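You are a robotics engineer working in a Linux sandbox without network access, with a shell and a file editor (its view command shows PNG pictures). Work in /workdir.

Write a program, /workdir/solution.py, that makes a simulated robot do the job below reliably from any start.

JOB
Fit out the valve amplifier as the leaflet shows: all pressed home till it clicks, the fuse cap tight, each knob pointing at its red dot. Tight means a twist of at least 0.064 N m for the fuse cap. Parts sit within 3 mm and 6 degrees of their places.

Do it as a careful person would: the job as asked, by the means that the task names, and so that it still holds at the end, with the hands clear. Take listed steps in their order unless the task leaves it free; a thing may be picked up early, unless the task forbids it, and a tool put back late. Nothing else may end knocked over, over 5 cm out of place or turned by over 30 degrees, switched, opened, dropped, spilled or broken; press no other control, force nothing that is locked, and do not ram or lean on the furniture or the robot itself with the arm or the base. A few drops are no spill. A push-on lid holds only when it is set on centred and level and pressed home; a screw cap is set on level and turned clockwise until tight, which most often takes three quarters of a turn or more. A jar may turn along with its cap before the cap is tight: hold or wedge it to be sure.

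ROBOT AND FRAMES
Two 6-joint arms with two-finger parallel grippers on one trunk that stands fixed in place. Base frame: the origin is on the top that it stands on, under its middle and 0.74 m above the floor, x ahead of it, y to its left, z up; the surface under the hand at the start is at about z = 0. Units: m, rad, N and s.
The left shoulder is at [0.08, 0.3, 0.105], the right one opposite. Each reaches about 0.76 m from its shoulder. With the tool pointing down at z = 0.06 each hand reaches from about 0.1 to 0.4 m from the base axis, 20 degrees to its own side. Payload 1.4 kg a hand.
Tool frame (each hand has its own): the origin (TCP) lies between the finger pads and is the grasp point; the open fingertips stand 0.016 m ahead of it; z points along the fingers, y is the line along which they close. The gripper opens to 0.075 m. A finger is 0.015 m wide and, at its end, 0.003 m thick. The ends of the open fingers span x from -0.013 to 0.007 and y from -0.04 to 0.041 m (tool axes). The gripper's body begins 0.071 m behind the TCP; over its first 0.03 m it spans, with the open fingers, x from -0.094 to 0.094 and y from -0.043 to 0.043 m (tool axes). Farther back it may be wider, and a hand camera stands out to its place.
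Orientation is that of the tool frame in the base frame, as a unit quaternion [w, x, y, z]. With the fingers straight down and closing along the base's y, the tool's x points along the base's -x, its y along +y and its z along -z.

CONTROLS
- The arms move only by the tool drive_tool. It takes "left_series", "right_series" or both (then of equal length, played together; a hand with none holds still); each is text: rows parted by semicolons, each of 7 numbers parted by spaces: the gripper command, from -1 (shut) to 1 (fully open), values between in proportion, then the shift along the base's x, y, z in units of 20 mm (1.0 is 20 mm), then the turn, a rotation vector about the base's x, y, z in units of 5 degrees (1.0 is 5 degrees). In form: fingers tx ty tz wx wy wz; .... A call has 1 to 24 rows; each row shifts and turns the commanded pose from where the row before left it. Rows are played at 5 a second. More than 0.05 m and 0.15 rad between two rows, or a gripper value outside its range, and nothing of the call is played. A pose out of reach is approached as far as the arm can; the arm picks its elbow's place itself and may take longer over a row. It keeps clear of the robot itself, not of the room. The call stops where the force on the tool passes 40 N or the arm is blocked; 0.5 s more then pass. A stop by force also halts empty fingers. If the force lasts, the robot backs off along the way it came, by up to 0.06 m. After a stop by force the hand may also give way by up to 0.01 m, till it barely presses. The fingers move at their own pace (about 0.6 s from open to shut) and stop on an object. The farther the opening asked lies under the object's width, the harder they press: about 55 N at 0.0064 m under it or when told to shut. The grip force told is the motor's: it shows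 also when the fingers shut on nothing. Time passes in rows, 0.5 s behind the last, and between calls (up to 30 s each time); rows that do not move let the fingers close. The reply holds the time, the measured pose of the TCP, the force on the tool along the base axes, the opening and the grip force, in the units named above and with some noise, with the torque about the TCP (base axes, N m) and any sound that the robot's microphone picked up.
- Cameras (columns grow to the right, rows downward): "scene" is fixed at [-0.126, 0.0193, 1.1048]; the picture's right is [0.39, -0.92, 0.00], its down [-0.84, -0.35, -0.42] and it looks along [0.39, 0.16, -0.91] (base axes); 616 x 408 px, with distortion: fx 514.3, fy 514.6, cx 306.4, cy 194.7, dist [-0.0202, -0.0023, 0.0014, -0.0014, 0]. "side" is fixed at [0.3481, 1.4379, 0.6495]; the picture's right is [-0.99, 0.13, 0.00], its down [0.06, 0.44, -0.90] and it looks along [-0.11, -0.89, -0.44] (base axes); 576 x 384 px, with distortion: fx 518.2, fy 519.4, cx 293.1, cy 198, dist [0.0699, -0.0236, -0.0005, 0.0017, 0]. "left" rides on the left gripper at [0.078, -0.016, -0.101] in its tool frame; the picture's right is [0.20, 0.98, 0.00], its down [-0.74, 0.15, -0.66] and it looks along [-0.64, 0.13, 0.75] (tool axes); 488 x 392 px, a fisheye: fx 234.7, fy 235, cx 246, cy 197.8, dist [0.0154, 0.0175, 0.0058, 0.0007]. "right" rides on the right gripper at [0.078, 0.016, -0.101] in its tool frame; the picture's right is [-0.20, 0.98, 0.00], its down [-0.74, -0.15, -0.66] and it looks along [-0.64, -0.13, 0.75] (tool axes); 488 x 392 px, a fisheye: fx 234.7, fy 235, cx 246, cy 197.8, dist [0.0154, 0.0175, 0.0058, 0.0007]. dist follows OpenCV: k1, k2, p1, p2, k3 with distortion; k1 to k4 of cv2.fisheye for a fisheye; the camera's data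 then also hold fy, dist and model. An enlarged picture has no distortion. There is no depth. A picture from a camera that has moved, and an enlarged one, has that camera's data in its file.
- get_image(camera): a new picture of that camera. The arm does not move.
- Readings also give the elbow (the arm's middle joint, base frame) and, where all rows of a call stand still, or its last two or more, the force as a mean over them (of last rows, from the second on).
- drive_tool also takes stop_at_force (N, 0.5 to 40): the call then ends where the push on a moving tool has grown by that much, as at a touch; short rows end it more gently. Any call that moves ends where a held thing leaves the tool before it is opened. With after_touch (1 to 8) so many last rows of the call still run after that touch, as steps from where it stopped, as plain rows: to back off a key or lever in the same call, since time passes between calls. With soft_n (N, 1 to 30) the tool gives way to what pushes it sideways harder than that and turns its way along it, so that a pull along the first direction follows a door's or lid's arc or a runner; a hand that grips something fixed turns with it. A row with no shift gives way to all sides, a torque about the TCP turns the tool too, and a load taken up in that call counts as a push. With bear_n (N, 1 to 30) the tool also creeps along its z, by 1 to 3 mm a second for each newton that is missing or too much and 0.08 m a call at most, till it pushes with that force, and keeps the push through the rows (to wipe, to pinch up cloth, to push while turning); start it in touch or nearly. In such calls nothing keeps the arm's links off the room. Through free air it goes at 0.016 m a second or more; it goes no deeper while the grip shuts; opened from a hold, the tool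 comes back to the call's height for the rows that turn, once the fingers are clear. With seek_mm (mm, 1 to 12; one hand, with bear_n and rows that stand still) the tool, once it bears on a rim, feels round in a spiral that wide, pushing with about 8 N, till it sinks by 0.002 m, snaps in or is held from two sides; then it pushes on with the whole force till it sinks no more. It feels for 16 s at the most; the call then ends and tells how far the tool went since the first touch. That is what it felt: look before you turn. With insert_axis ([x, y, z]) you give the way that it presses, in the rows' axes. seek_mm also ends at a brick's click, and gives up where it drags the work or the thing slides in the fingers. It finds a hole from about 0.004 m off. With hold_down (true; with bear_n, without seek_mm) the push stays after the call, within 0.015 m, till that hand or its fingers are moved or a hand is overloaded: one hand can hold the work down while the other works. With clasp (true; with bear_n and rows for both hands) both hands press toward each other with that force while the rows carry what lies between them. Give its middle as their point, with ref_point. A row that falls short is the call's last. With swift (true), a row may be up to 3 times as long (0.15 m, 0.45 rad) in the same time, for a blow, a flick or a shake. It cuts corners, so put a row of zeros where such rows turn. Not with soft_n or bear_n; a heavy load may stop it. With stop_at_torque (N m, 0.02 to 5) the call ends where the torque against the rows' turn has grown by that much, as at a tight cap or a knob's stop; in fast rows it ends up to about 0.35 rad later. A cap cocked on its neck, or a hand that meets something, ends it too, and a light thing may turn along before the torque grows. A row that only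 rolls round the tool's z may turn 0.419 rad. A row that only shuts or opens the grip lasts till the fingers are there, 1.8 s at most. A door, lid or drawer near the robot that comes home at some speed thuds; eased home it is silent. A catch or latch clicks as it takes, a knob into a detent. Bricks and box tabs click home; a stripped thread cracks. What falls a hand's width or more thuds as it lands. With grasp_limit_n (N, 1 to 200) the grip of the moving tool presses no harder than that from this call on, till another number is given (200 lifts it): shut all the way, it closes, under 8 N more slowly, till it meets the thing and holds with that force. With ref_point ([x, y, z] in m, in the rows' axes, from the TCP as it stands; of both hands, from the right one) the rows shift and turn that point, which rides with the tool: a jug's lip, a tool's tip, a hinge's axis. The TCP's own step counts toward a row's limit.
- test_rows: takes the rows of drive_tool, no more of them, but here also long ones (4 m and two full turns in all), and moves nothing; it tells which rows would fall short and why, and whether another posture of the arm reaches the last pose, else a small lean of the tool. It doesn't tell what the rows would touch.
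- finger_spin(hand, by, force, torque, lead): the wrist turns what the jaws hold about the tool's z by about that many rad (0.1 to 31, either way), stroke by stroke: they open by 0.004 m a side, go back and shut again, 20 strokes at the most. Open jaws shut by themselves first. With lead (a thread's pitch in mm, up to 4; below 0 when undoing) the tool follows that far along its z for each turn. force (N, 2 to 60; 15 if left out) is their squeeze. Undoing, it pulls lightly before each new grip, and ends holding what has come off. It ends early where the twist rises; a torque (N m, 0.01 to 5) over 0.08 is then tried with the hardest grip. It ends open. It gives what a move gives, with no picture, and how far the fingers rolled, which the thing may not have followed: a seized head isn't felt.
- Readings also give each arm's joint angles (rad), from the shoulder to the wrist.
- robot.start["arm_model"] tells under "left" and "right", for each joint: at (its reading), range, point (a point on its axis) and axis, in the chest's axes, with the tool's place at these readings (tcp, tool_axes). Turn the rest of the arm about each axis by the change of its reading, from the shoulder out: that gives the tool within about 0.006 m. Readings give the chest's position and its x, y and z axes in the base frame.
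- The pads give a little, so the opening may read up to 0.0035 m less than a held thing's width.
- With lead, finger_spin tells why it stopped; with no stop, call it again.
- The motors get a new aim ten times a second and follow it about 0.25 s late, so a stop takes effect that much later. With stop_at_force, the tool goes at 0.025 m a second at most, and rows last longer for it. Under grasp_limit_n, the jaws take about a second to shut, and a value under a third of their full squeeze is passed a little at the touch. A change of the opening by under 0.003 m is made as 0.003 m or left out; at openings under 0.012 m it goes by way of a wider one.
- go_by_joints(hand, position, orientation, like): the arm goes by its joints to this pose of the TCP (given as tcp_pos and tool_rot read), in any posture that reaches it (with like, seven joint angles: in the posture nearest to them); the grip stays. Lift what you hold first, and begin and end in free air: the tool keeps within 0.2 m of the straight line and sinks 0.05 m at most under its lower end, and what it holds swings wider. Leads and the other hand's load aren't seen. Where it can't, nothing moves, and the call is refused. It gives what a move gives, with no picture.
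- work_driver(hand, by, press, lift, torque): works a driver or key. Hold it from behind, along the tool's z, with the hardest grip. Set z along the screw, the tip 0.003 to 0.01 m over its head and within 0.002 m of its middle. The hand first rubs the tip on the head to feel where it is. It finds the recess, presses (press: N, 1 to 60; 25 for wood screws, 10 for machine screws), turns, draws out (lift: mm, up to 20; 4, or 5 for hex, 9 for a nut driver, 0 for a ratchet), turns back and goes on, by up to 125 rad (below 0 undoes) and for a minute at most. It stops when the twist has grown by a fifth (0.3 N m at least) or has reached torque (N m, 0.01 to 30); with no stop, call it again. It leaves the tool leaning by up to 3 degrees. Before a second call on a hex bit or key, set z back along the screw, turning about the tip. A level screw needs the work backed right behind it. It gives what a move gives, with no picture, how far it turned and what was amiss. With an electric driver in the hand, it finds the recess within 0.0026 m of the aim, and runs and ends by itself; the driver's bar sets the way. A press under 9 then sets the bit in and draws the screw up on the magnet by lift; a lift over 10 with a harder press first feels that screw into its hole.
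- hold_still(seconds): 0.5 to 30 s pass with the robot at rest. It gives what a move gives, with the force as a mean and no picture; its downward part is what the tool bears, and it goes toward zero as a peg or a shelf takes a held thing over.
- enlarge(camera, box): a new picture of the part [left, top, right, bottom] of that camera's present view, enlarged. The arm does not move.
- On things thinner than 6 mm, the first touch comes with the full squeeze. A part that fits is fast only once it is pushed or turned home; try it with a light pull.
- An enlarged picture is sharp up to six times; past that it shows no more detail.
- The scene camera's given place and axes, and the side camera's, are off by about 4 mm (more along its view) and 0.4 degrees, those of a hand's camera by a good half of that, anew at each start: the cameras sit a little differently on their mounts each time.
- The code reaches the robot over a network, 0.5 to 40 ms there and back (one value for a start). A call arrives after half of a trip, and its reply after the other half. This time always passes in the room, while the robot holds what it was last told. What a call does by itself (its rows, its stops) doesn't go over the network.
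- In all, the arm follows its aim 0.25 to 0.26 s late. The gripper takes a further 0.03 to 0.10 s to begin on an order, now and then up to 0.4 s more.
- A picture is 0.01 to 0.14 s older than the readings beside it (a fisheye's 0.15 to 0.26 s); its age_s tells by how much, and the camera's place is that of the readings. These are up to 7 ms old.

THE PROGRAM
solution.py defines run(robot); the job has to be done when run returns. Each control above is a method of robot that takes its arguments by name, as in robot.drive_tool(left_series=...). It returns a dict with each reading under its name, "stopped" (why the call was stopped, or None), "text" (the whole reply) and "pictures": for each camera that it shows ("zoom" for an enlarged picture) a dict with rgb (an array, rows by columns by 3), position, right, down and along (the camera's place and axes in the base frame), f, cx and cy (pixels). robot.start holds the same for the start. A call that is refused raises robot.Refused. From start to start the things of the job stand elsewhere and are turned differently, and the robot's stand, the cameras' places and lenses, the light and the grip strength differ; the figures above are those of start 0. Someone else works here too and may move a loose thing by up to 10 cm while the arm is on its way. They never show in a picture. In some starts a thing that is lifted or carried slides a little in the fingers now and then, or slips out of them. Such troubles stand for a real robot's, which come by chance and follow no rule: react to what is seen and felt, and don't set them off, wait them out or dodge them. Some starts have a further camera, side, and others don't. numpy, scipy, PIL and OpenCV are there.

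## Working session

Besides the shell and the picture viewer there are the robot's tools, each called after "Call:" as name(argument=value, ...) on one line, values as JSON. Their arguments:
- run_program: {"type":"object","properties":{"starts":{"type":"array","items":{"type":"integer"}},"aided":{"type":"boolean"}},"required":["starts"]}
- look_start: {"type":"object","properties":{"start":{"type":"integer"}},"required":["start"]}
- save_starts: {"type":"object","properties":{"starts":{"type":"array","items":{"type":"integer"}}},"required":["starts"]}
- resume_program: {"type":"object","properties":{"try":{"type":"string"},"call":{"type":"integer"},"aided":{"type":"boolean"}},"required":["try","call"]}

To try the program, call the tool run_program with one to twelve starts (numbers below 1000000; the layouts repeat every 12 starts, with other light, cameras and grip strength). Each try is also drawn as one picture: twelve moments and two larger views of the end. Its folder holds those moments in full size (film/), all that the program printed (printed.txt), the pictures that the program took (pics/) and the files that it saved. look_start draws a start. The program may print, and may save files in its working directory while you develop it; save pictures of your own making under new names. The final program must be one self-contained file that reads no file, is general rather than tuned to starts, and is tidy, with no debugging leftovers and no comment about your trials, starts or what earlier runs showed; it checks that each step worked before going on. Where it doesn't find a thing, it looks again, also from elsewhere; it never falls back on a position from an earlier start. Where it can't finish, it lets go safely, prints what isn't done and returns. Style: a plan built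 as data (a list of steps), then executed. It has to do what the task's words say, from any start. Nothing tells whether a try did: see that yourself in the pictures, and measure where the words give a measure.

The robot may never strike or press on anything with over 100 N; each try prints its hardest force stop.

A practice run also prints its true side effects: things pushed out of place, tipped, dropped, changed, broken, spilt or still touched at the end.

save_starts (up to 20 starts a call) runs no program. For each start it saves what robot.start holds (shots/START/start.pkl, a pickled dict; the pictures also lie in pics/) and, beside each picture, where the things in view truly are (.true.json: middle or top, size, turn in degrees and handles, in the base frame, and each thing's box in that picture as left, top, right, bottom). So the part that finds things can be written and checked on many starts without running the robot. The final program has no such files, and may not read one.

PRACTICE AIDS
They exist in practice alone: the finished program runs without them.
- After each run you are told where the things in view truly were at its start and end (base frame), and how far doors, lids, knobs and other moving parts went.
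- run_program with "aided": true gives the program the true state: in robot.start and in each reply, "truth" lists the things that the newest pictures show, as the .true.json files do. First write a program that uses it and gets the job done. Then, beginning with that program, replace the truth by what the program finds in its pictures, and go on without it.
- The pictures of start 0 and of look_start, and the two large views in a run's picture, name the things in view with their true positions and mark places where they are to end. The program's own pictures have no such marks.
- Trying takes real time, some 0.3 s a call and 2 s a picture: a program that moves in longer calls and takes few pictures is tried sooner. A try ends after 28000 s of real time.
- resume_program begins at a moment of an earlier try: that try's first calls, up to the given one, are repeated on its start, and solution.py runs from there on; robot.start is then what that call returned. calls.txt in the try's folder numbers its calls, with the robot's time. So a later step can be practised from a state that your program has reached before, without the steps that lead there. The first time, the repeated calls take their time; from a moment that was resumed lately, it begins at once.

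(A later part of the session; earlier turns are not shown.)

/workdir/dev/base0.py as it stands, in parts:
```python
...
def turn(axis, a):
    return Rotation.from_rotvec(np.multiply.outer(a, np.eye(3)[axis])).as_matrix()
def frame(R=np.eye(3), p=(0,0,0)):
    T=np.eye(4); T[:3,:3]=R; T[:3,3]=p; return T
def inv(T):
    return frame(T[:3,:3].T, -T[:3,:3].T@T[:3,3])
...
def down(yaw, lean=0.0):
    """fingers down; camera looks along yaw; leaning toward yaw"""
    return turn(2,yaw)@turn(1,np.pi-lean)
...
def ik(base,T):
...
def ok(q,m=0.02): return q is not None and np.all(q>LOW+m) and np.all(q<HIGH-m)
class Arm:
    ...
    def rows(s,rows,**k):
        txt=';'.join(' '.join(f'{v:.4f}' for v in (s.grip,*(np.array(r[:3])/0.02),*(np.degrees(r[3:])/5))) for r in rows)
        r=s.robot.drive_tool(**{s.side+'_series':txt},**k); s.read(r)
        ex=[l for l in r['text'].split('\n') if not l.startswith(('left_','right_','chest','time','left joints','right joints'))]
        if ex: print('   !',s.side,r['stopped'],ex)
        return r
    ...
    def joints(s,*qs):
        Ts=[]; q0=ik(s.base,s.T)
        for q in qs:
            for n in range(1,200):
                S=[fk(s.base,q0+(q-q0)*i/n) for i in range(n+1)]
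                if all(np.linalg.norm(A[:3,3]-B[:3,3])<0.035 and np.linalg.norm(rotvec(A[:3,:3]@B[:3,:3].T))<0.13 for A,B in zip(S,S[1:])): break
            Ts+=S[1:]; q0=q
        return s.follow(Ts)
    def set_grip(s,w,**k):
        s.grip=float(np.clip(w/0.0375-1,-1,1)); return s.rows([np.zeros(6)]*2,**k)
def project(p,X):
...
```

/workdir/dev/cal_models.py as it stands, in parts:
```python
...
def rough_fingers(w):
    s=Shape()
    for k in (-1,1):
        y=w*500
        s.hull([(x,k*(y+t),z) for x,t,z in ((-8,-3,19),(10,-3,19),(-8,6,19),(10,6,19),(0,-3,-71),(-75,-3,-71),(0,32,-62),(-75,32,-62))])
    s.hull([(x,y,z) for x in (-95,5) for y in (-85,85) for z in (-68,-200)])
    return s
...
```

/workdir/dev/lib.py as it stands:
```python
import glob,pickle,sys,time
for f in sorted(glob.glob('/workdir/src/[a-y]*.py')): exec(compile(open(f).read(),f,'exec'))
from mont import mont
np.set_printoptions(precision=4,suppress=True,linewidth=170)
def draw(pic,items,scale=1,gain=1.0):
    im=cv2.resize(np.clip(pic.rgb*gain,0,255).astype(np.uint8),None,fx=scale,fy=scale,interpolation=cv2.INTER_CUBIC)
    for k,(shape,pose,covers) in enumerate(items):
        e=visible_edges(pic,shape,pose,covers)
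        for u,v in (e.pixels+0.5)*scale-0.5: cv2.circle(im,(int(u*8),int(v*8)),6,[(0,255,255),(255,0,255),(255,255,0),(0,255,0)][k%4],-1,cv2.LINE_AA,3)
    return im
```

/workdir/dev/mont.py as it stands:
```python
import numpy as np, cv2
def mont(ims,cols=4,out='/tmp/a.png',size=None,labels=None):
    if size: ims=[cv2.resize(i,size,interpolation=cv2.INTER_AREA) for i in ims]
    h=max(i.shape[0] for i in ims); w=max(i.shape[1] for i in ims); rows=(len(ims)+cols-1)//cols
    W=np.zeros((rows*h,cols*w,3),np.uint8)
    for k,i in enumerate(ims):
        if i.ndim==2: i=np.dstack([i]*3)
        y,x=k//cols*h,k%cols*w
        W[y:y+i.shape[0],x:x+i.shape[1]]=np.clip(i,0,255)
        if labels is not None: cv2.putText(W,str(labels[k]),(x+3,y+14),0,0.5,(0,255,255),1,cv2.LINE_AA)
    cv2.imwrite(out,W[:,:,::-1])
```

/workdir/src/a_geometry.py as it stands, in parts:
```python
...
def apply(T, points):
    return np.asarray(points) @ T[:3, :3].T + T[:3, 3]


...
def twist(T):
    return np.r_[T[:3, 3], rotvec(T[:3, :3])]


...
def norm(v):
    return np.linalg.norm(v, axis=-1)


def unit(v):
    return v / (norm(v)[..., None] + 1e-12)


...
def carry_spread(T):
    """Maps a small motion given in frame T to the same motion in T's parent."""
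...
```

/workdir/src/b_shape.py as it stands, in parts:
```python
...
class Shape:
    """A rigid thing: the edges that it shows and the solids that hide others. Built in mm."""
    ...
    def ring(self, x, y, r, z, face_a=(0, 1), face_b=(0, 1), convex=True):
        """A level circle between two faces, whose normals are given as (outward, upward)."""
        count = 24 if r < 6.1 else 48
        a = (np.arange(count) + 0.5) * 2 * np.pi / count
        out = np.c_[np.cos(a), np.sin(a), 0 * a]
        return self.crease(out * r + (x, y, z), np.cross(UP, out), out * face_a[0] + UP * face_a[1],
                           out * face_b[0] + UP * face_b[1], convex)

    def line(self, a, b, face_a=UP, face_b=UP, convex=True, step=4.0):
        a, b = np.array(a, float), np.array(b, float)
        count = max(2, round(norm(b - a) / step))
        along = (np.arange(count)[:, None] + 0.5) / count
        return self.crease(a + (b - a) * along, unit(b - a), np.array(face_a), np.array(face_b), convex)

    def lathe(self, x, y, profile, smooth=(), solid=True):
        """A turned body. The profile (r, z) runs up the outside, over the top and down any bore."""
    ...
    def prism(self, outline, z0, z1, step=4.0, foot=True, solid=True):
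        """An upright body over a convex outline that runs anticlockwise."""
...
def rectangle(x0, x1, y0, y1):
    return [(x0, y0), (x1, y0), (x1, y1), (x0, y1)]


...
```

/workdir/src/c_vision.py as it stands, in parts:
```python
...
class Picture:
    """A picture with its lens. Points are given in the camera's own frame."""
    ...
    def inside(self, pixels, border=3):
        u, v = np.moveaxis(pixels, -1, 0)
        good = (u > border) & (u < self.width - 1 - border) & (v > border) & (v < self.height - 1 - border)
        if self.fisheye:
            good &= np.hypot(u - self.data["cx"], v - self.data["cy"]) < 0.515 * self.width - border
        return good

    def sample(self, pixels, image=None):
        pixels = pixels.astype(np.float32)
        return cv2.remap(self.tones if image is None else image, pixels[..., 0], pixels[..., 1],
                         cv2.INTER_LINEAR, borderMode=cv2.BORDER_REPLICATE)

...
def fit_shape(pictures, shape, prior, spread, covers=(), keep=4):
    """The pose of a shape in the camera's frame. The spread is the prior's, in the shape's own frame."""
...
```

View /tmp/a.png

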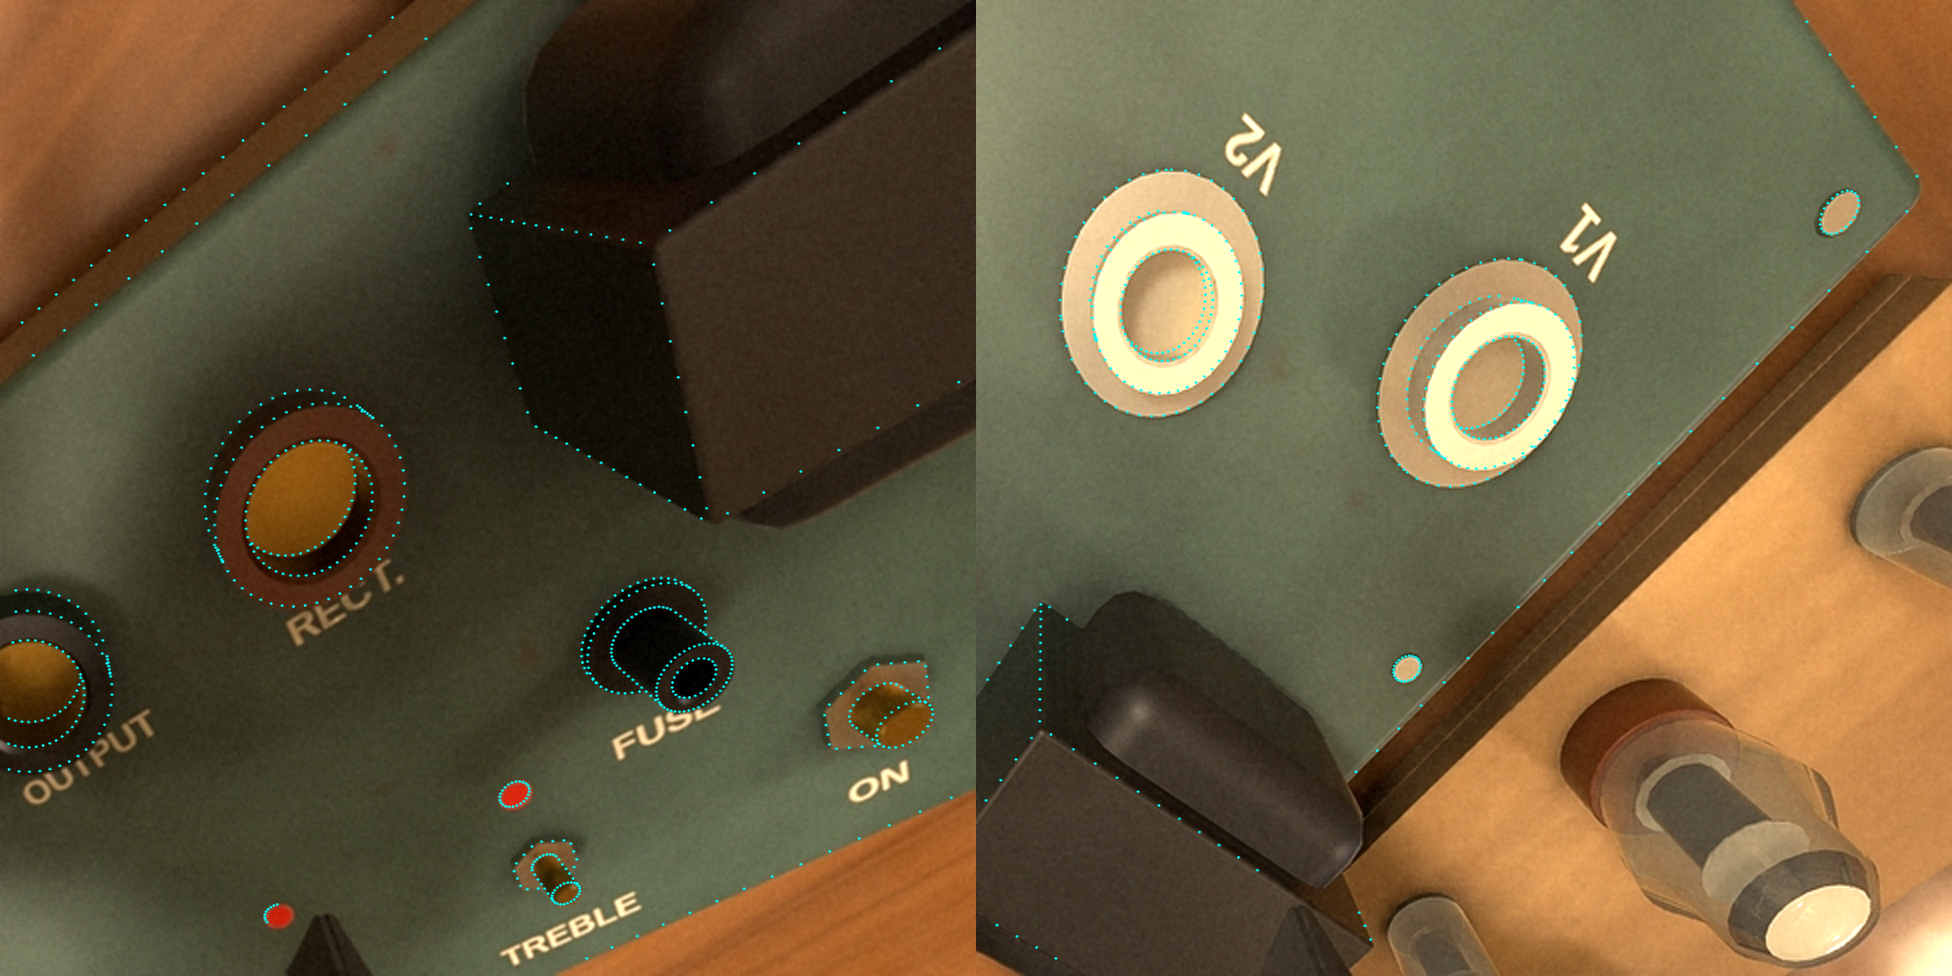

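```bash
cd /workdir/dev; python3 -c "
import pickle
from mont import *
L=pickle.load(open('../runs/007_start5/log.pkl','rb'))
L2=pickle.load(open('../runs/007_start2/log.pkl','rb'))
print([(i,l['kind'],l.get('of')) for i,l in enumerate(L[:11])], [(i,l['side'][0],l['of']) for i,l in enumerate(L) if l['kind']=='hand' and l['of'] in 'BV'])
mont([L[i]['pic']['rgb'] for i in (7,8,9)]+[L2[i]['pic']['rgb'] for i in (8,9,10)],3)
"
```

```text
[(0, 'scene', None), (1, 'scenezoom', 'C'), (2, 'scenezoom', 'C'), (3, 'scenezoom', 'C'), (4, 'scenezoom', 'C'), (5, 'scenezoom', 'C'), (6, 'scenezoom', 'C'), (7, 'scenezoom', 'B'), (8, 'scenezoom', 'B'), (9, 'scenezoom', 'V'), (10, 'scenezoom', 'V')] [(47, 'l', 'B'), (50, 'l', 'V'), (53, 'l', 'V'), (56, 'l', 'V'), (59, 'l', 'V'), (70, 'r', 'B'), (73, 'r', 'B'), (76, 'r', 'B'), (79, 'r', 'B')]
```

View /tmp/a.png

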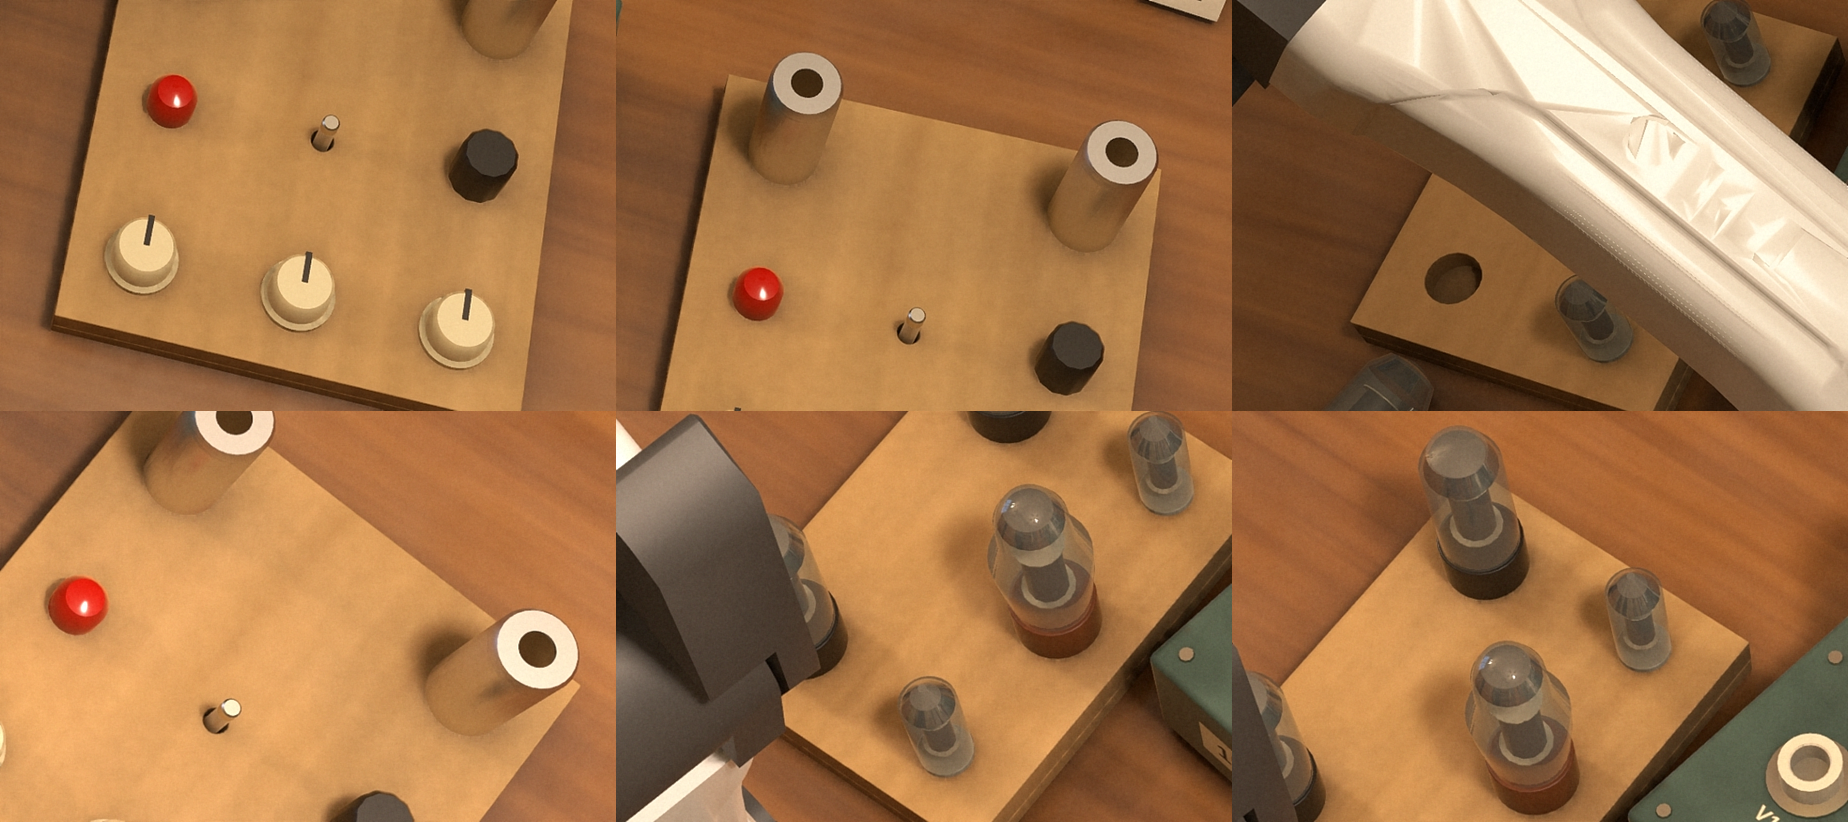

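```bash
cd /workdir; cat > dev/e2.py <<'E'
def run(robot):
    log=[]
    T=robot.start['truth']
    A={s:Arm(robot,s) for s in ('left','right')}
    for a in A.values():
        a.joints(np.array([0,0.0,1.45,1.45,0,0]),np.array([a.sign*1.3,-0.3,1.3,1.4,0,0]))
    r=robot.get_image(camera='scene'); p=r['pictures']['scene']; T=r['truth']+T
    def find(n): return [t for t in T if n in t['name']][0]
    def fr(t): return frame(turn(2,np.radians(t['yaw'])),[*t['centre'][:2],0])
    C=fr(find('chassis')); B=fr(find('fuse cap'))@frame(p=(-0.058,0,0)); V=fr(find('rectif'))@frame(p=(-0.035,0,0))
    log.append(dict(kind='scene',pic=p,C=C,B=B,V=V,truth=T))
    def shoot(a,name,pts=(),half=55,boxes=()):
        a.rows([np.zeros(6)]*2)
        r=robot.get_image(camera=a.side); p=r['pictures'][a.side]; pics=[p]; boxes=list(boxes)
        for P in pts:
            u,v=project(p,P)[0]
            if half<u<488-half and half<v<280: boxes.append([int(u-half),int(v-half),int(u+half),int(v+half)])
        for b in boxes: pics.append(robot.enlarge(camera=a.side,box=b)['pictures']['zoom'])
        log.append(dict(kind='hand',side=a.side,of=name,pics=pics,T=a.T,q=a.q,width=a.width))
    for a in A.values():
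        home=np.array([a.sign*1.3,-0.3,1.3,1.4,0,0])
        for name,F,names in (('B',B,('knob','lens','fuse','shield')),('V',V,('output','rectif','preamp'))):
            pts=list({tuple(t['centre']) for t in T if any(n in t['name'] for n in names)})
            c=F[:3,3]; az=np.arctan2(*(c-a.base)[1::-1]); first=True
            if abs(az)>1.3 or np.linalg.norm(c-a.base)>0.45: continue
            for da,lean,back,z in ((0,0.0,0.0,0.13),(0.5,0.2,0.03,0.135),(-0.5,0.2,0.03,0.135),(0,0.45,0.07,0.125),(0.6,0.5,0.07,0.125),(-0.6,0.5,0.07,0.125),(0.0,0.8,0.09,0.125)):
                P=c-back*np.array([np.cos(az+da),np.sin(az+da),0]); P[2]=z+(0.015 if name=='V' else 0)
                qq=ik(a.base,frame(down(az+da,lean),P))
                if not ok(qq) or qq[1]<-0.9 or qq[2]>2.5: continue
                if first: a.joints(np.r_[qq[0],0,1.45,1.45,0,0],qq); first=False
                else: a.joints(qq)
                shoot(a,name,np.array(pts))
            if not first: a.joints(np.r_[a.q[0],0,1.45,1.45,0,0])
        a.joints(np.array([0,0.0,1.45,1.45,0,0]))
        for w in (0.075,0.035,0.01):
            a.set_grip(w); shoot(a,'F',boxes=[[160,120,330,290]] if w>0.07 else [[185,135,305,255]])
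        a.set_grip(0.075)
        a.joints(home)
    pickle.dump(log,open('log.pkl','wb'))
E
cat dev/base0.py dev/e2.py > solution.py
```

```text
(no output)
```

Call:
run_program(starts=[9,18,8,4], aided=true)

```text
start 9: the program ran to its end; ended at 100 s after 203 calls; force stops 0; side effects: none; picture: runs/008_start9/film.png
truly, at the start (base frame, m): valve amplifier chassis middle [0.291, -0.221, 0.057], turned -74.0 degrees; ceramic fuse middle [0.267, -0.551, 0.024], turned -110.0 degrees; output valve middle [0.125, 0.148, 0.015], turned -43.0 degrees; output valve middle [0.305, 0.085, 0.052], turned -90.0 degrees; rectifier valve middle [0.245, 0.015, 0.056], turned -90.0 degrees; preamp valve middle [0.18, 0.015, 0.042], turned -90.0 degrees; valve shield middle [0.346, -0.518, 0.052], turned -110.0 degrees; preamp valve middle [0.31, 0.015, 0.042], turned -90.0 degrees; valve shield middle [0.306, -0.627, 0.052], turned -110.0 degrees; pointer knob middle [0.229, -0.476, 0.029], turned -110.0 degrees; pointer knob middle [0.209, -0.53, 0.029], turned -110.0 degrees; pointer knob middle [0.189, -0.585, 0.029], turned -110.0 degrees; fuse cap middle [0.248, -0.606, 0.033], turned -110.0 degrees; pilot lens middle [0.287, -0.497, 0.029], turned -110.0 degrees; blue shorts middle [0.414, 0.347, 0.031], its own corners (two of the hem, then the upper outer ends) [[0.381, 0.294, 0.001], [0.481, 0.255, 0.001], [0.483, 0.431, 0.001], [0.352, 0.374, 0.002]], the middle of its top edge [0.329, 0.432, 0.001], 20% lying open; amplifier leaflet middle [0.566, -0.413, 0.133], turned -95.0 degrees
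truly, at the end (base frame, m): valve amplifier chassis middle [0.291, -0.221, 0.057], turned -74.0 degrees; ceramic fuse middle [0.267, -0.551, 0.024], turned -110.0 degrees; output valve middle [0.125, 0.148, 0.015], turned -43.0 degrees; output valve middle [0.305, 0.085, 0.052], turned -90.0 degrees; rectifier valve middle [0.245, 0.015, 0.056], turned -90.0 degrees; preamp valve middle [0.18, 0.015, 0.042], turned -90.0 degrees; valve shield middle [0.346, -0.518, 0.052], turned -110.0 degrees; preamp valve middle [0.31, 0.015, 0.042], turned -90.0 degrees; valve shield middle [0.306, -0.627, 0.052], turned -110.0 degrees; pointer knob middle [0.229, -0.476, 0.029], turned -110.0 degrees; pointer knob middle [0.209, -0.53, 0.029], turned -110.0 degrees; pointer knob middle [0.189, -0.585, 0.029], turned -110.0 degrees; fuse cap middle [0.248, -0.606, 0.033], turned -110.0 degrees; pilot lens middle [0.287, -0.497, 0.029], turned -110.0 degrees; amplifier parts board middle [0.267, -0.551, 0.01], turned -110.0 degrees; blue shorts middle [0.414, 0.347, 0.031], its own corners (two of the hem, then the upper outer ends) [[0.381, 0.294, 0.001], [0.481, 0.255, 0.001], [0.483, 0.431, 0.001], [0.352, 0.374, 0.002]], the middle of its top edge [0.329, 0.432, 0.001], 20% lying open

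start 18: the program ran to its end; ended at 109 s after 227 calls; force stops 0; side effects: none; picture: runs/008_start18/film.png
truly, at the start (base frame, m): valve amplifier chassis middle [0.245, 0.277, 0.057], turned -80.0 degrees; ceramic fuse middle [0.243, -0.035, 0.024], turned -93.0 degrees; output valve middle [0.118, 0.65, 0.015], turned 56.0 degrees; output valve middle [0.305, 0.585, 0.052], turned -90.0 degrees; rectifier valve middle [0.245, 0.515, 0.056], turned -90.0 degrees; preamp valve middle [0.18, 0.515, 0.042], turned -90.0 degrees; valve shield middle [0.308, 0.02, 0.052], turned -93.0 degrees; preamp valve middle [0.31, 0.515, 0.042], turned -90.0 degrees; valve shield middle [0.302, -0.096, 0.052], turned -93.0 degrees; pointer knob middle [0.184, 0.026, 0.029], turned -93.0 degrees; pointer knob middle [0.181, -0.032, 0.029], turned -93.0 degrees; pointer knob middle [0.179, -0.09, 0.029], turned -93.0 degrees; fuse cap middle [0.24, -0.093, 0.033], turned -93.0 degrees; pilot lens middle [0.246, 0.023, 0.029], turned -93.0 degrees; red band t-shirt middle [0.377, -0.272, 0.037], its own corners (two of the hem, then the upper outer ends) [[0.436, -0.247, 0.001], [0.386, -0.294, 0.001], [0.271, -0.261, 0.006], [0.351, -0.232, 0.001]], the middle of its top edge [0.364, -0.255, 0.073], 17% lying open; amplifier leaflet middle [0.533, 0.176, 0.133], turned -103.0 degrees
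truly, at the end (base frame, m): valve amplifier chassis middle [0.245, 0.277, 0.057], turned -80.0 degrees; ceramic fuse middle [0.243, -0.035, 0.024], turned -93.0 degrees; output valve middle [0.118, 0.65, 0.015], turned 56.0 degrees; output valve middle [0.305, 0.585, 0.052], turned -90.0 degrees; rectifier valve middle [0.245, 0.515, 0.056], turned -90.0 degrees; preamp valve middle [0.18, 0.515, 0.042], turned -90.0 degrees; valve shield middle [0.308, 0.02, 0.052], turned -93.0 degrees; preamp valve middle [0.31, 0.515, 0.042], turned -90.0 degrees; valve shield middle [0.302, -0.096, 0.052], turned -93.0 degrees; pointer knob middle [0.184, 0.026, 0.029], turned -93.0 degrees; pointer knob middle [0.181, -0.032, 0.029], turned -93.0 degrees; pointer knob middle [0.179, -0.09, 0.029], turned -93.0 degrees; fuse cap middle [0.24, -0.093, 0.033], turned -93.0 degrees; pilot lens middle [0.246, 0.023, 0.029], turned -93.0 degrees; valve block middle [0.245, 0.55, 0.01], turned -90.0 degrees

start 8: the program ran to its end; ended at 78 s after 143 calls; force stops 0; side effects: none; picture: runs/008_start8/film.png
truly, at the start (base frame, m): valve amplifier chassis middle [0.247, 0.021, 0.057], turned -166.0 degrees; ceramic fuse middle [0.324, -0.249, 0.024], turned -88.0 degrees; output valve middle [0.198, 0.381, 0.052], turned -87.0 degrees; output valve middle [0.317, 0.387, 0.052], turned -87.0 degrees; rectifier valve middle [0.261, 0.314, 0.056], turned -87.0 degrees; preamp valve middle [0.196, 0.311, 0.042], turned -87.0 degrees; valve shield middle [0.384, -0.188, 0.052], turned -88.0 degrees; preamp valve middle [0.326, 0.317, 0.042], turned -87.0 degrees; valve shield middle [0.388, -0.304, 0.052], turned -88.0 degrees; pointer knob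 middle [0.26, -0.193, 0.029], turned -88.0 degrees; pointer knob middle [0.262, -0.251, 0.029], turned -88.0 degrees; pointer knob middle [0.264, -0.309, 0.029], turned -88.0 degrees; fuse cap middle [0.326, -0.306, 0.033], turned -88.0 degrees; pilot lens middle [0.322, -0.191, 0.029], turned -88.0 degrees; amplifier parts board middle [0.324, -0.249, 0.01], turned -88.0 degrees; valve block middle [0.259, 0.349, 0.01], turned -87.0 degrees
truly, at the end (base frame, m): valve amplifier chassis middle [0.247, 0.021, 0.057], turned -166.0 degrees; output valve middle [0.198, 0.381, 0.052], turned -87.0 degrees; output valve middle [0.317, 0.387, 0.052], turned -87.0 degrees; rectifier valve middle [0.261, 0.314, 0.056], turned -87.0 degrees; preamp valve middle [0.196, 0.311, 0.042], turned -87.0 degrees; valve shield middle [0.384, -0.188, 0.052], turned -88.0 degrees; preamp valve middle [0.326, 0.317, 0.042], turned -87.0 degrees; valve shield middle [0.388, -0.304, 0.052], turned -88.0 degrees; pointer knob middle [0.26, -0.193, 0.029], turned -88.0 degrees; pointer knob middle [0.262, -0.251, 0.029], turned -88.0 degrees; pointer knob middle [0.264, -0.309, 0.029], turned -88.0 degrees; fuse cap middle [0.326, -0.306, 0.033], turned -88.0 degrees; pilot lens middle [0.322, -0.191, 0.029], turned -88.0 degrees; red band t-shirt middle [0.377, -0.473, 0.037], its own corners (two of the hem, then the upper outer ends) [[0.436, -0.447, 0.001], [0.386, -0.494, 0.001], [0.272, -0.461, 0.006], [0.351, -0.432, 0.001]], the middle of its top edge [0.365, -0.459, 0.076], 16% lying open; valve block middle [0.259, 0.349, 0.01], turned -87.0 degrees; blue shorts middle [0.414, 0.647, 0.031], its own corners (two of the hem, then the upper outer ends) [[0.381, 0.594, 0.001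], [0.481, 0.555, 0.001], [0.483, 0.731, 0.001], [0.352, 0.674, 0.002]], the middle of its top edge [0.329, 0.732, 0.001], 20% lying open

start 4: the program ran to its end; ended at 108 s after 219 calls; force stops 0; side effects: none; picture: runs/008_start4/film.png
truly, at the start (base frame, m): valve amplifier chassis middle [0.277, 0.288, 0.057], turned -83.0 degrees; ceramic fuse middle [0.271, -0.025, 0.024], turned -90.0 degrees; output valve middle [0.06, 0.631, 0.015], turned 80.0 degrees; output valve middle [0.255, 0.585, 0.052], turned -90.0 degrees; rectifier valve middle [0.195, 0.515, 0.056], turned -90.0 degrees; preamp valve middle [0.13, 0.515, 0.042], turned -90.0 degrees; valve shield middle [0.332, 0.034, 0.052], turned -90.0 degrees; preamp valve middle [0.26, 0.515, 0.042], turned -90.0 degrees; valve shield middle [0.333, -0.082, 0.052], turned -90.0 degrees; pointer knob middle [0.208, 0.033, 0.029], turned -90.0 degrees; pointer knob middle [0.209, -0.025, 0.029], turned -90.0 degrees; pointer knob middle [0.209, -0.083, 0.029], turned -90.0 degrees; fuse cap middle [0.271, -0.083, 0.033], turned -90.0 degrees; pilot lens middle [0.27, 0.033, 0.029], turned -90.0 degrees; red band t-shirt middle [0.327, -0.273, 0.037], its own corners (two of the hem, then the upper outer ends) [[0.386, -0.247, 0.001], [0.336, -0.294, 0.001], [0.222, -0.261, 0.006], [0.301, -0.232, 0.001]], the middle of its top edge [0.315, -0.259, 0.076], 16% lying open; amplifier leaflet middle [0.527, 0.141, 0.133], turned -92.0 degrees
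truly, at the end (base frame, m): valve amplifier chassis middle [0.277, 0.288, 0.057], turned -83.0 degrees; ceramic fuse middle [0.271, -0.025, 0.024], turned -90.0 degrees; output valve middle [0.06, 0.631, 0.015], turned 80.0 degrees; output valve middle [0.255, 0.585, 0.052], turned -90.0 degrees; rectifier valve middle [0.195, 0.515, 0.056], turned -90.0 degrees; preamp valve middle [0.13, 0.515, 0.042], turned -90.0 degrees; valve shield middle [0.332, 0.034, 0.052], turned -90.0 degrees; preamp valve middle [0.26, 0.515, 0.042], turned -90.0 degrees; valve shield middle [0.333, -0.082, 0.052], turned -90.0 degrees; pointer knob middle [0.208, 0.033, 0.029], turned -90.0 degrees; pointer knob middle [0.209, -0.025, 0.029], turned -90.0 degrees; pointer knob middle [0.209, -0.083, 0.029], turned -90.0 degrees; fuse cap middle [0.271, -0.083, 0.033], turned -90.0 degrees; pilot lens middle [0.27, 0.033, 0.029], turned -90.0 degrees; valve block middle [0.195, 0.55, 0.01], turned -90.0 degrees; red band t-shirt middle [0.327, -0.273, 0.037], its own corners (two of the hem, then the upper outer ends) [[0.386, -0.247, 0.001], [0.336, -0.294, 0.001], [0.222, -0.261, 0.006], [0.301, -0.232, 0.001]], the middle of its top edge [0.315, -0.259, 0.076], 16% lying open
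```

```bash
cd /workdir/dev; cat > cal_parts.py <<'E'
from cal_models import *
from ba import adjust
PB=dict(hx=85,hy=90,sx=58,sy=62,kx=58,ky=-62,cx=58,hr=4.2,
 shR=14,shH=64,shr=5.5,shC=1,kR=12,ks=2.5,kr0=9.7,kr1=8.8,kH=17,cR=10.2,cH=25,lR=8.7,lh=9,lr=5,lH=17,fR=3.1,fH=20)
def board(P):
    g=type('P',(),P); s=Shape(); t=20
    s.prism(rectangle(-g.hx,g.hx,-g.hy,g.hy),0,t,step=3)
    for x in (-g.sx,g.sx): s.lathe(x,g.sy,[(g.shR,t),(g.shR,t+g.shH-g.shC),(g.shR-g.shC,t+g.shH),(g.shr,t+g.shH)],smooth=(1,))
    for x in (-g.kx,0,g.kx): s.lathe(x,g.ky,[(g.kR,t),(g.kR,t+g.ks),(g.kr0,t+g.ks),(g.kr1,t+g.kH),(0,t+g.kH)])
    s.lathe(g.cx,0,[(g.cR,t),(g.cR,t+g.cH),(0,t+g.cH)])
    s.lathe(-g.cx,0,[(g.lR,t),(g.lR,t+g.lh),(g.lr,t+g.lH-1.5),(0,t+g.lH)],smooth=(1,2))
    s.ring(0,0,g.hr,t).lathe(0,0,[(g.fR,t),(g.fR,t+g.fH),(0,t+g.fH)],smooth=(0,))
    return s
PV=dict(hx=65,hy=90,rx=35,py=65,ox=-35,oy=60,oR=15.8,oh=18,oG=15,oH=62,rR=16,rh=18,pR=10.4,pH=40,hr=11)
def block(P,both=False):
    g=type('P',(),P); s=Shape(); t=20
    s.prism(rectangle(-g.hx,g.hx,-g.hy,g.hy),0,t,step=3)
    for y in (g.oy,-g.oy)[:1+both]: s.lathe(g.ox,y,[(g.oR,t),(g.oR,t+g.oh),(g.oG,t+g.oh),(g.oG,t+g.oH),(8,t+73),(0,t+75)],smooth=(2,3,4))
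    if not both: s.ring(g.ox,-g.oy,g.hr,t)
    s.lathe(g.rx,0,[(g.rR,t),(g.rR,t+g.rh),(15,t+g.rh),(18.5,t+45),(13,t+62),(13,t+73),(6,t+81),(0,t+82)],smooth=(2,3,4,5,6))
    for y in (g.py,-g.py): s.lathe(g.rx,y,[(g.pR,t),(g.pR,t+g.pH),(5,t+48),(0,t+50)],smooth=(1,2))
    return s
def tool_spread(prior,tool,p=6*MM,a=3*DEG):
    A=carry_spread(inv(prior)@tool); return A@np.diag(np.r_[[p]*3,[a]*3]**2)@A.T
if __name__=='__main__':
    out=[]
    for st in (9,18,8,4):
        L=pickle.load(open(f'../runs/008_start{st}/log.pkl','rb'))
        for i,l in enumerate(L):
            if l['kind']=='hand' and l['of'] in 'BV':
                S=board(PB) if l['of']=='B' else block(PV,st==8)
                pics=[Picture(p) for p in l['pics']]
                tool=inv(pics[0].pose)@l['T']; prior=inv(pics[0].pose)@L[0][l['of']]
                cov=[(rough_fingers(0.075),tool,0)]
                f=fit_shape(pics,S,prior,tool_spread(prior,tool),cov)
                d=twist(inv(l['T'])@L[0][l['of']]@inv(f.pose)@tool)
                print(st,i,l['side'][0],l['of'],round(f.share,2),f.count,(d[:3]/MM).round(0),(d[3:]/DEG).round(1),l['q'].round(1))
                out.append((st,i,l['of'],f.pose,f.share))
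    pickle.dump(out,open('/tmp/posesP.pkl','wb'))
E
python3 cal_parts.py | awk 'NR%2==1'
```

```text
9 1 l V 0.15 1451 [-3.  2.  9.] [-9.3  2.8  2.6] [-0.9  0.3  1.4  1.4 -0.  -0. ]
9 3 l V 0.63 1685 [11. 16.  5.] [-0.1  6.   1. ] [-0.9  0.   1.7  1.3  0.1  0.5]
9 5 l V 0.15 1720 [-10.   4.   7.] [-2.   0.8  2.9] [-1.2 -0.3  2.   1.1 -0.4 -0.8]
9 7 l V 0.24 2086 [-2. 17. -8.] [-4.1  6.   2.1] [-0.9 -0.8  2.4  0.7  0.   0. ]
9 12 r B 0.38 3086 [-2.  1. -1.] [-2.2 -0.7  3.8] [-0.9  0.1  1.7  1.2 -0.1 -0.5]
9 14 r B 0.42 4683 [-1.  3. -1.] [-2.   0.5  4.1] [-0.9 -0.3  2.1  0.9  0.   0. ]
9 16 r B 0.44 4386 [-0.  4. -1.] [-1.4  1.5  4.1] [-0.6 -0.2  2.   1.   0.4  0.8]
9 18 r V 0.53 1846 [5. 6. 0.] [0.2 0.7 3.5] [ 1.1  0.4  1.3  1.3 -0.1 -0.5]
9 20 r V 0.52 2089 [ 8.  4. -2.] [0.5 0.5 3. ] [ 1.1 -0.   1.8  0.9  0.   0. ]
9 22 r V 0.52 1886 [ 8.  0. -0.] [0.8 0.3 3. ] [1.3 0.  1.7 1.  0.4 0.7]
18 1 l B 0.4 3148 [-3.  5.  7.] [-3.1  0.1  0.8] [-1.1  0.3  1.4  1.3 -0.1 -0.5]
18 3 l B 0.45 4365 [2. 8. 6.] [-2.3  1.5  0.8] [-1.1 -0.1  1.9  0.9  0.  -0. ]
18 5 l B 0.48 3854 [4. 5. 5.] [-0.8  2.8  0.3] [-0.9 -0.   1.8  0.9  0.4  0.7]
18 7 l V 0.57 1622 [1. 1. 6.] [-0.3  1.1  0. ] [ 0.9  0.3  1.4  1.5 -0.  -0. ]
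18 9 l V 0.55 1456 [ 2. -1.  5.] [ 0.5  1.3 -0.1] [1.  0.  1.7 1.3 0.1 0.5]
18 11 l V 0.41 2003 [3. 4. 4.] [-0.8  0.1  0.2] [ 0.7 -0.3  2.   1.1 -0.4 -0.8]
18 13 l V 0.53 2167 [6. 1. 4.] [-0.5  1.3 -1.1] [ 0.9 -0.8  2.4  0.7  0.   0. ]
18 18 r B 0.48 3020 [ 1.  0. -3.] [ 2.2  1.2 -0.8] [ 0.9  0.1  1.7  1.2 -0.1 -0.5]
18 20 r B 0.47 4686 [ 3. -0. -5.] [ 2.2  0.1 -1.2] [ 1.  -0.3  2.1  0.9  0.   0. ]
18 22 r B 0.47 4235 [ 4. -0. -4.] [ 1.7 -1.4 -1. ] [ 1.2 -0.2  2.   1.   0.4  0.8]
8 1 l V 0.5 1407 [-2. -4.  7.] [2.  0.4 2.6] [ 0.2 -0.1  1.8  1.4 -0.  -0. ]
8 3 l V 0.5 1948 [-5. -4.  8.] [ 2.3 -0.2  2.6] [ 0.3 -0.4  2.   1.3  0.1  0.5]
8 5 l V 0.47 2297 [3. 1. 8.] [-0.3  1.9  3. ] [-0.3 -0.6  2.2  1.3 -0.4 -1.1]
8 10 r B 0.37 2181 [ 1. -5.  1.] [-0.1  4.4  0.1] [0.2 0.1 1.6 1.3 0.  0. ]
8 12 r B 0.41 3336 [ 1. -6.  4.] [2.2 4.2 0.1] [ 0.2 -0.1  1.9  1.2  0.1  0.5]
8 14 r B 0.42 4494 [2. 2. 7.] [-2.8  3.4  2.3] [-0.1 -0.4  2.2  1.1 -0.4 -0.9]
4 1 l B 0.39 3318 [5. 4. 2.] [0.7 2.5 1.3] [-1.   0.3  1.4  1.3 -0.1 -0.5]
4 3 l B 0.45 4747 [8. 4. 1.] [1.9 1.5 1.4] [-1.  -0.1  1.9  0.9  0.   0. ]
4 5 l B 0.45 4329 [ 6.  0. -0.] [ 2.1 -0.4  1.1] [-0.8  0.   1.8  0.9  0.3  0.7]
4 7 l V 0.62 1636 [ 2. -5.  1.] [3.6 0.8 0.7] [ 1.1  0.2  1.5  1.4  0.  -0. ]
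4 9 l V 0.57 1705 [-0. -5.  3.] [ 3.4 -1.   0.6] [ 1.1 -0.1  1.8  1.3  0.1  0.5]
4 11 l V 0.54 2184 [ 9. -2. -0.] [1.5 3.2 0.8] [ 0.8 -0.4  2.1  1.1 -0.4 -0.8]
4 16 r B 0.33 3479 [ 2.  1. -0.] [0.8 0.3 2.1] [0.9 0.5 1.2 1.4 0.  0. ]
4 18 r B 0.35 3159 [ 2. -2. -1.] [0.8 0.6 1.5] [0.9 0.2 1.6 1.2 0.1 0.5]
4 20 r B 0.39 4316 [ 2.  1. -2.] [0.2 0.3 1.4] [ 0.7 -0.1  2.   1.  -0.4 -0.8]
4 22 r B 0.41 4816 [ 3. -0. -3.] [0.4 0.5 0.8] [ 0.9 -0.6  2.4  0.6  0.   0. ]
```

```bash
cd /workdir/dev; cat > sideview.py <<'E'
from cal_parts import *
poses=pickle.load(open('/tmp/posesP.pkl','rb')); LL={st:pickle.load(open(f'../runs/008_start{st}/log.pkl','rb')) for st in (9,18,8,4)}
def side(pic,pose,c,h,half,res):
    eye=inv(pose)[:3,3]; d=unit(np.r_[c[:2]*MM-eye[:2],0]); r=np.cross(d,UP)
    U,Z=np.meshgrid(np.arange(-half,half,res),np.arange(h+5,-12,-res))
    P=(c+U[...,None]*r+Z[...,None]*UP)*MM
    uv=pic.project(apply(pose,P)); im=pic.sample(uv,pic.rgb)
    im=np.clip(im*min(2.0,170/np.percentile(im,90)),0,255).astype(np.uint8)
    for z in range(0,h+5,5): y=int((h+5-z)/res); cv2.line(im,(0,y),(10 if z%10 else 20,y),(0,255,255))
    for u in range(-20,21,5): x=int((u+half)/res); cv2.line(im,(x,0),(x,10 if u%10 else 20),(0,255,255))
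    return im,pic.inside(uv).mean(),np.degrees(np.arctan2(eye[2]-(c[2]+h/2)*MM,norm(c[:2]*MM-eye[:2])))
ims=[];lab=[]
for of,cs,h,half,res in (('V',[(-35,60)],75,24,0.1),('V',[(35,0)],82,24,0.1),('V',[(35,65),(35,-65)],50,16,0.07),('B',[(-58,62),(58,62)],64,20,0.085)),(('B',[(-58,-62),(0,-62),(58,-62)],18,15,0.07),('B',[(58,0)],25,15,0.07),('B',[(-58,0)],17,15,0.07),('B',[(0,0)],20,15,0.07)):
    pass
E
cat > sideview.py <<'E'
from cal_parts import *
poses=pickle.load(open('/tmp/posesP.pkl','rb')); LL={st:pickle.load(open(f'../runs/008_start{st}/log.pkl','rb')) for st in (9,18,8,4)}
def side(pic,pose,c,h,half,res):
    eye=inv(pose)[:3,3]; d=unit(np.r_[c[:2]*MM-eye[:2],0]); r=np.cross(d,UP)
    U,Z=np.meshgrid(np.arange(-half,half,res),np.arange(h+8,-10,-res))
    P=(c+U[...,None]*r+Z[...,None]*UP)*MM
    uv=pic.project(apply(pose,P)); im=pic.sample(uv,pic.rgb)
    im=np.clip(im*min(2.0,170/np.percentile(im,90)),0,255).astype(np.uint8)
    for z in range(0,h+8,5): y=int((h+8-z)/res); cv2.line(im,(0,y),(10 if z%10 else 20,y),(0,255,255))
    for u in range(-20,21,5): x=int((u+half)/res); cv2.line(im,(x,20),(x,30 if u%10 else 40),(0,255,255))
    return im,pic.inside(uv).mean(),np.degrees(np.arctan2(eye[2]-(c[2]+h/2)*MM,norm(c[:2]*MM-eye[:2])))
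rows=[]
for row in ((('V',[(-35,60)],75,24,0.1),('V',[(35,0)],82,24,0.1),('V',[(35,65),(35,-65)],50,16,0.07),('B',[(-58,62),(58,62)],64,20,0.085)),(('B',[(-58,-62),(0,-62),(58,-62)],18,16,0.07),('B',[(58,0)],25,16,0.07),('B',[(-58,0)],17,16,0.07),('B',[(0,0)],20,16,0.07))):
  ims=[];lab=[]
  for of,cs,h,half,res in row:
    best=[]
    for st,i,o,pose,sh in poses:
        if o!=of or sh<0.36 or LL[st][i]['q'][3]>1.15: continue
        for p in LL[st][i]['pics'][1:]:
            pic=Picture(p)
            for c in cs:
                c=np.r_[c,20.]
                if not pic.inside(pic.project(apply(pose,np.array([c,c+(0,0,h)])*MM)),40).all(): continue
                im,ins,el=side(pic,pose,c,h,half,res); best.append((el+100*(1-ins),el,len(best),im))
    best.sort(key=lambda b:b[0]); ims.append(best[0][3]); lab.append('%.0f'%best[0][1])
  mont(ims,4,labels=lab,out='/tmp/b.png'); rows.append(cv2.imread('/tmp/b.png'))
w=max(r.shape[1] for r in rows); cv2.imwrite('/tmp/a.png',np.vstack([np.pad(r,((0,0),(0,w-r.shape[1]),(0,0))) for r in rows]))
E
python3 sideview.py
```

```text
(no output)
```

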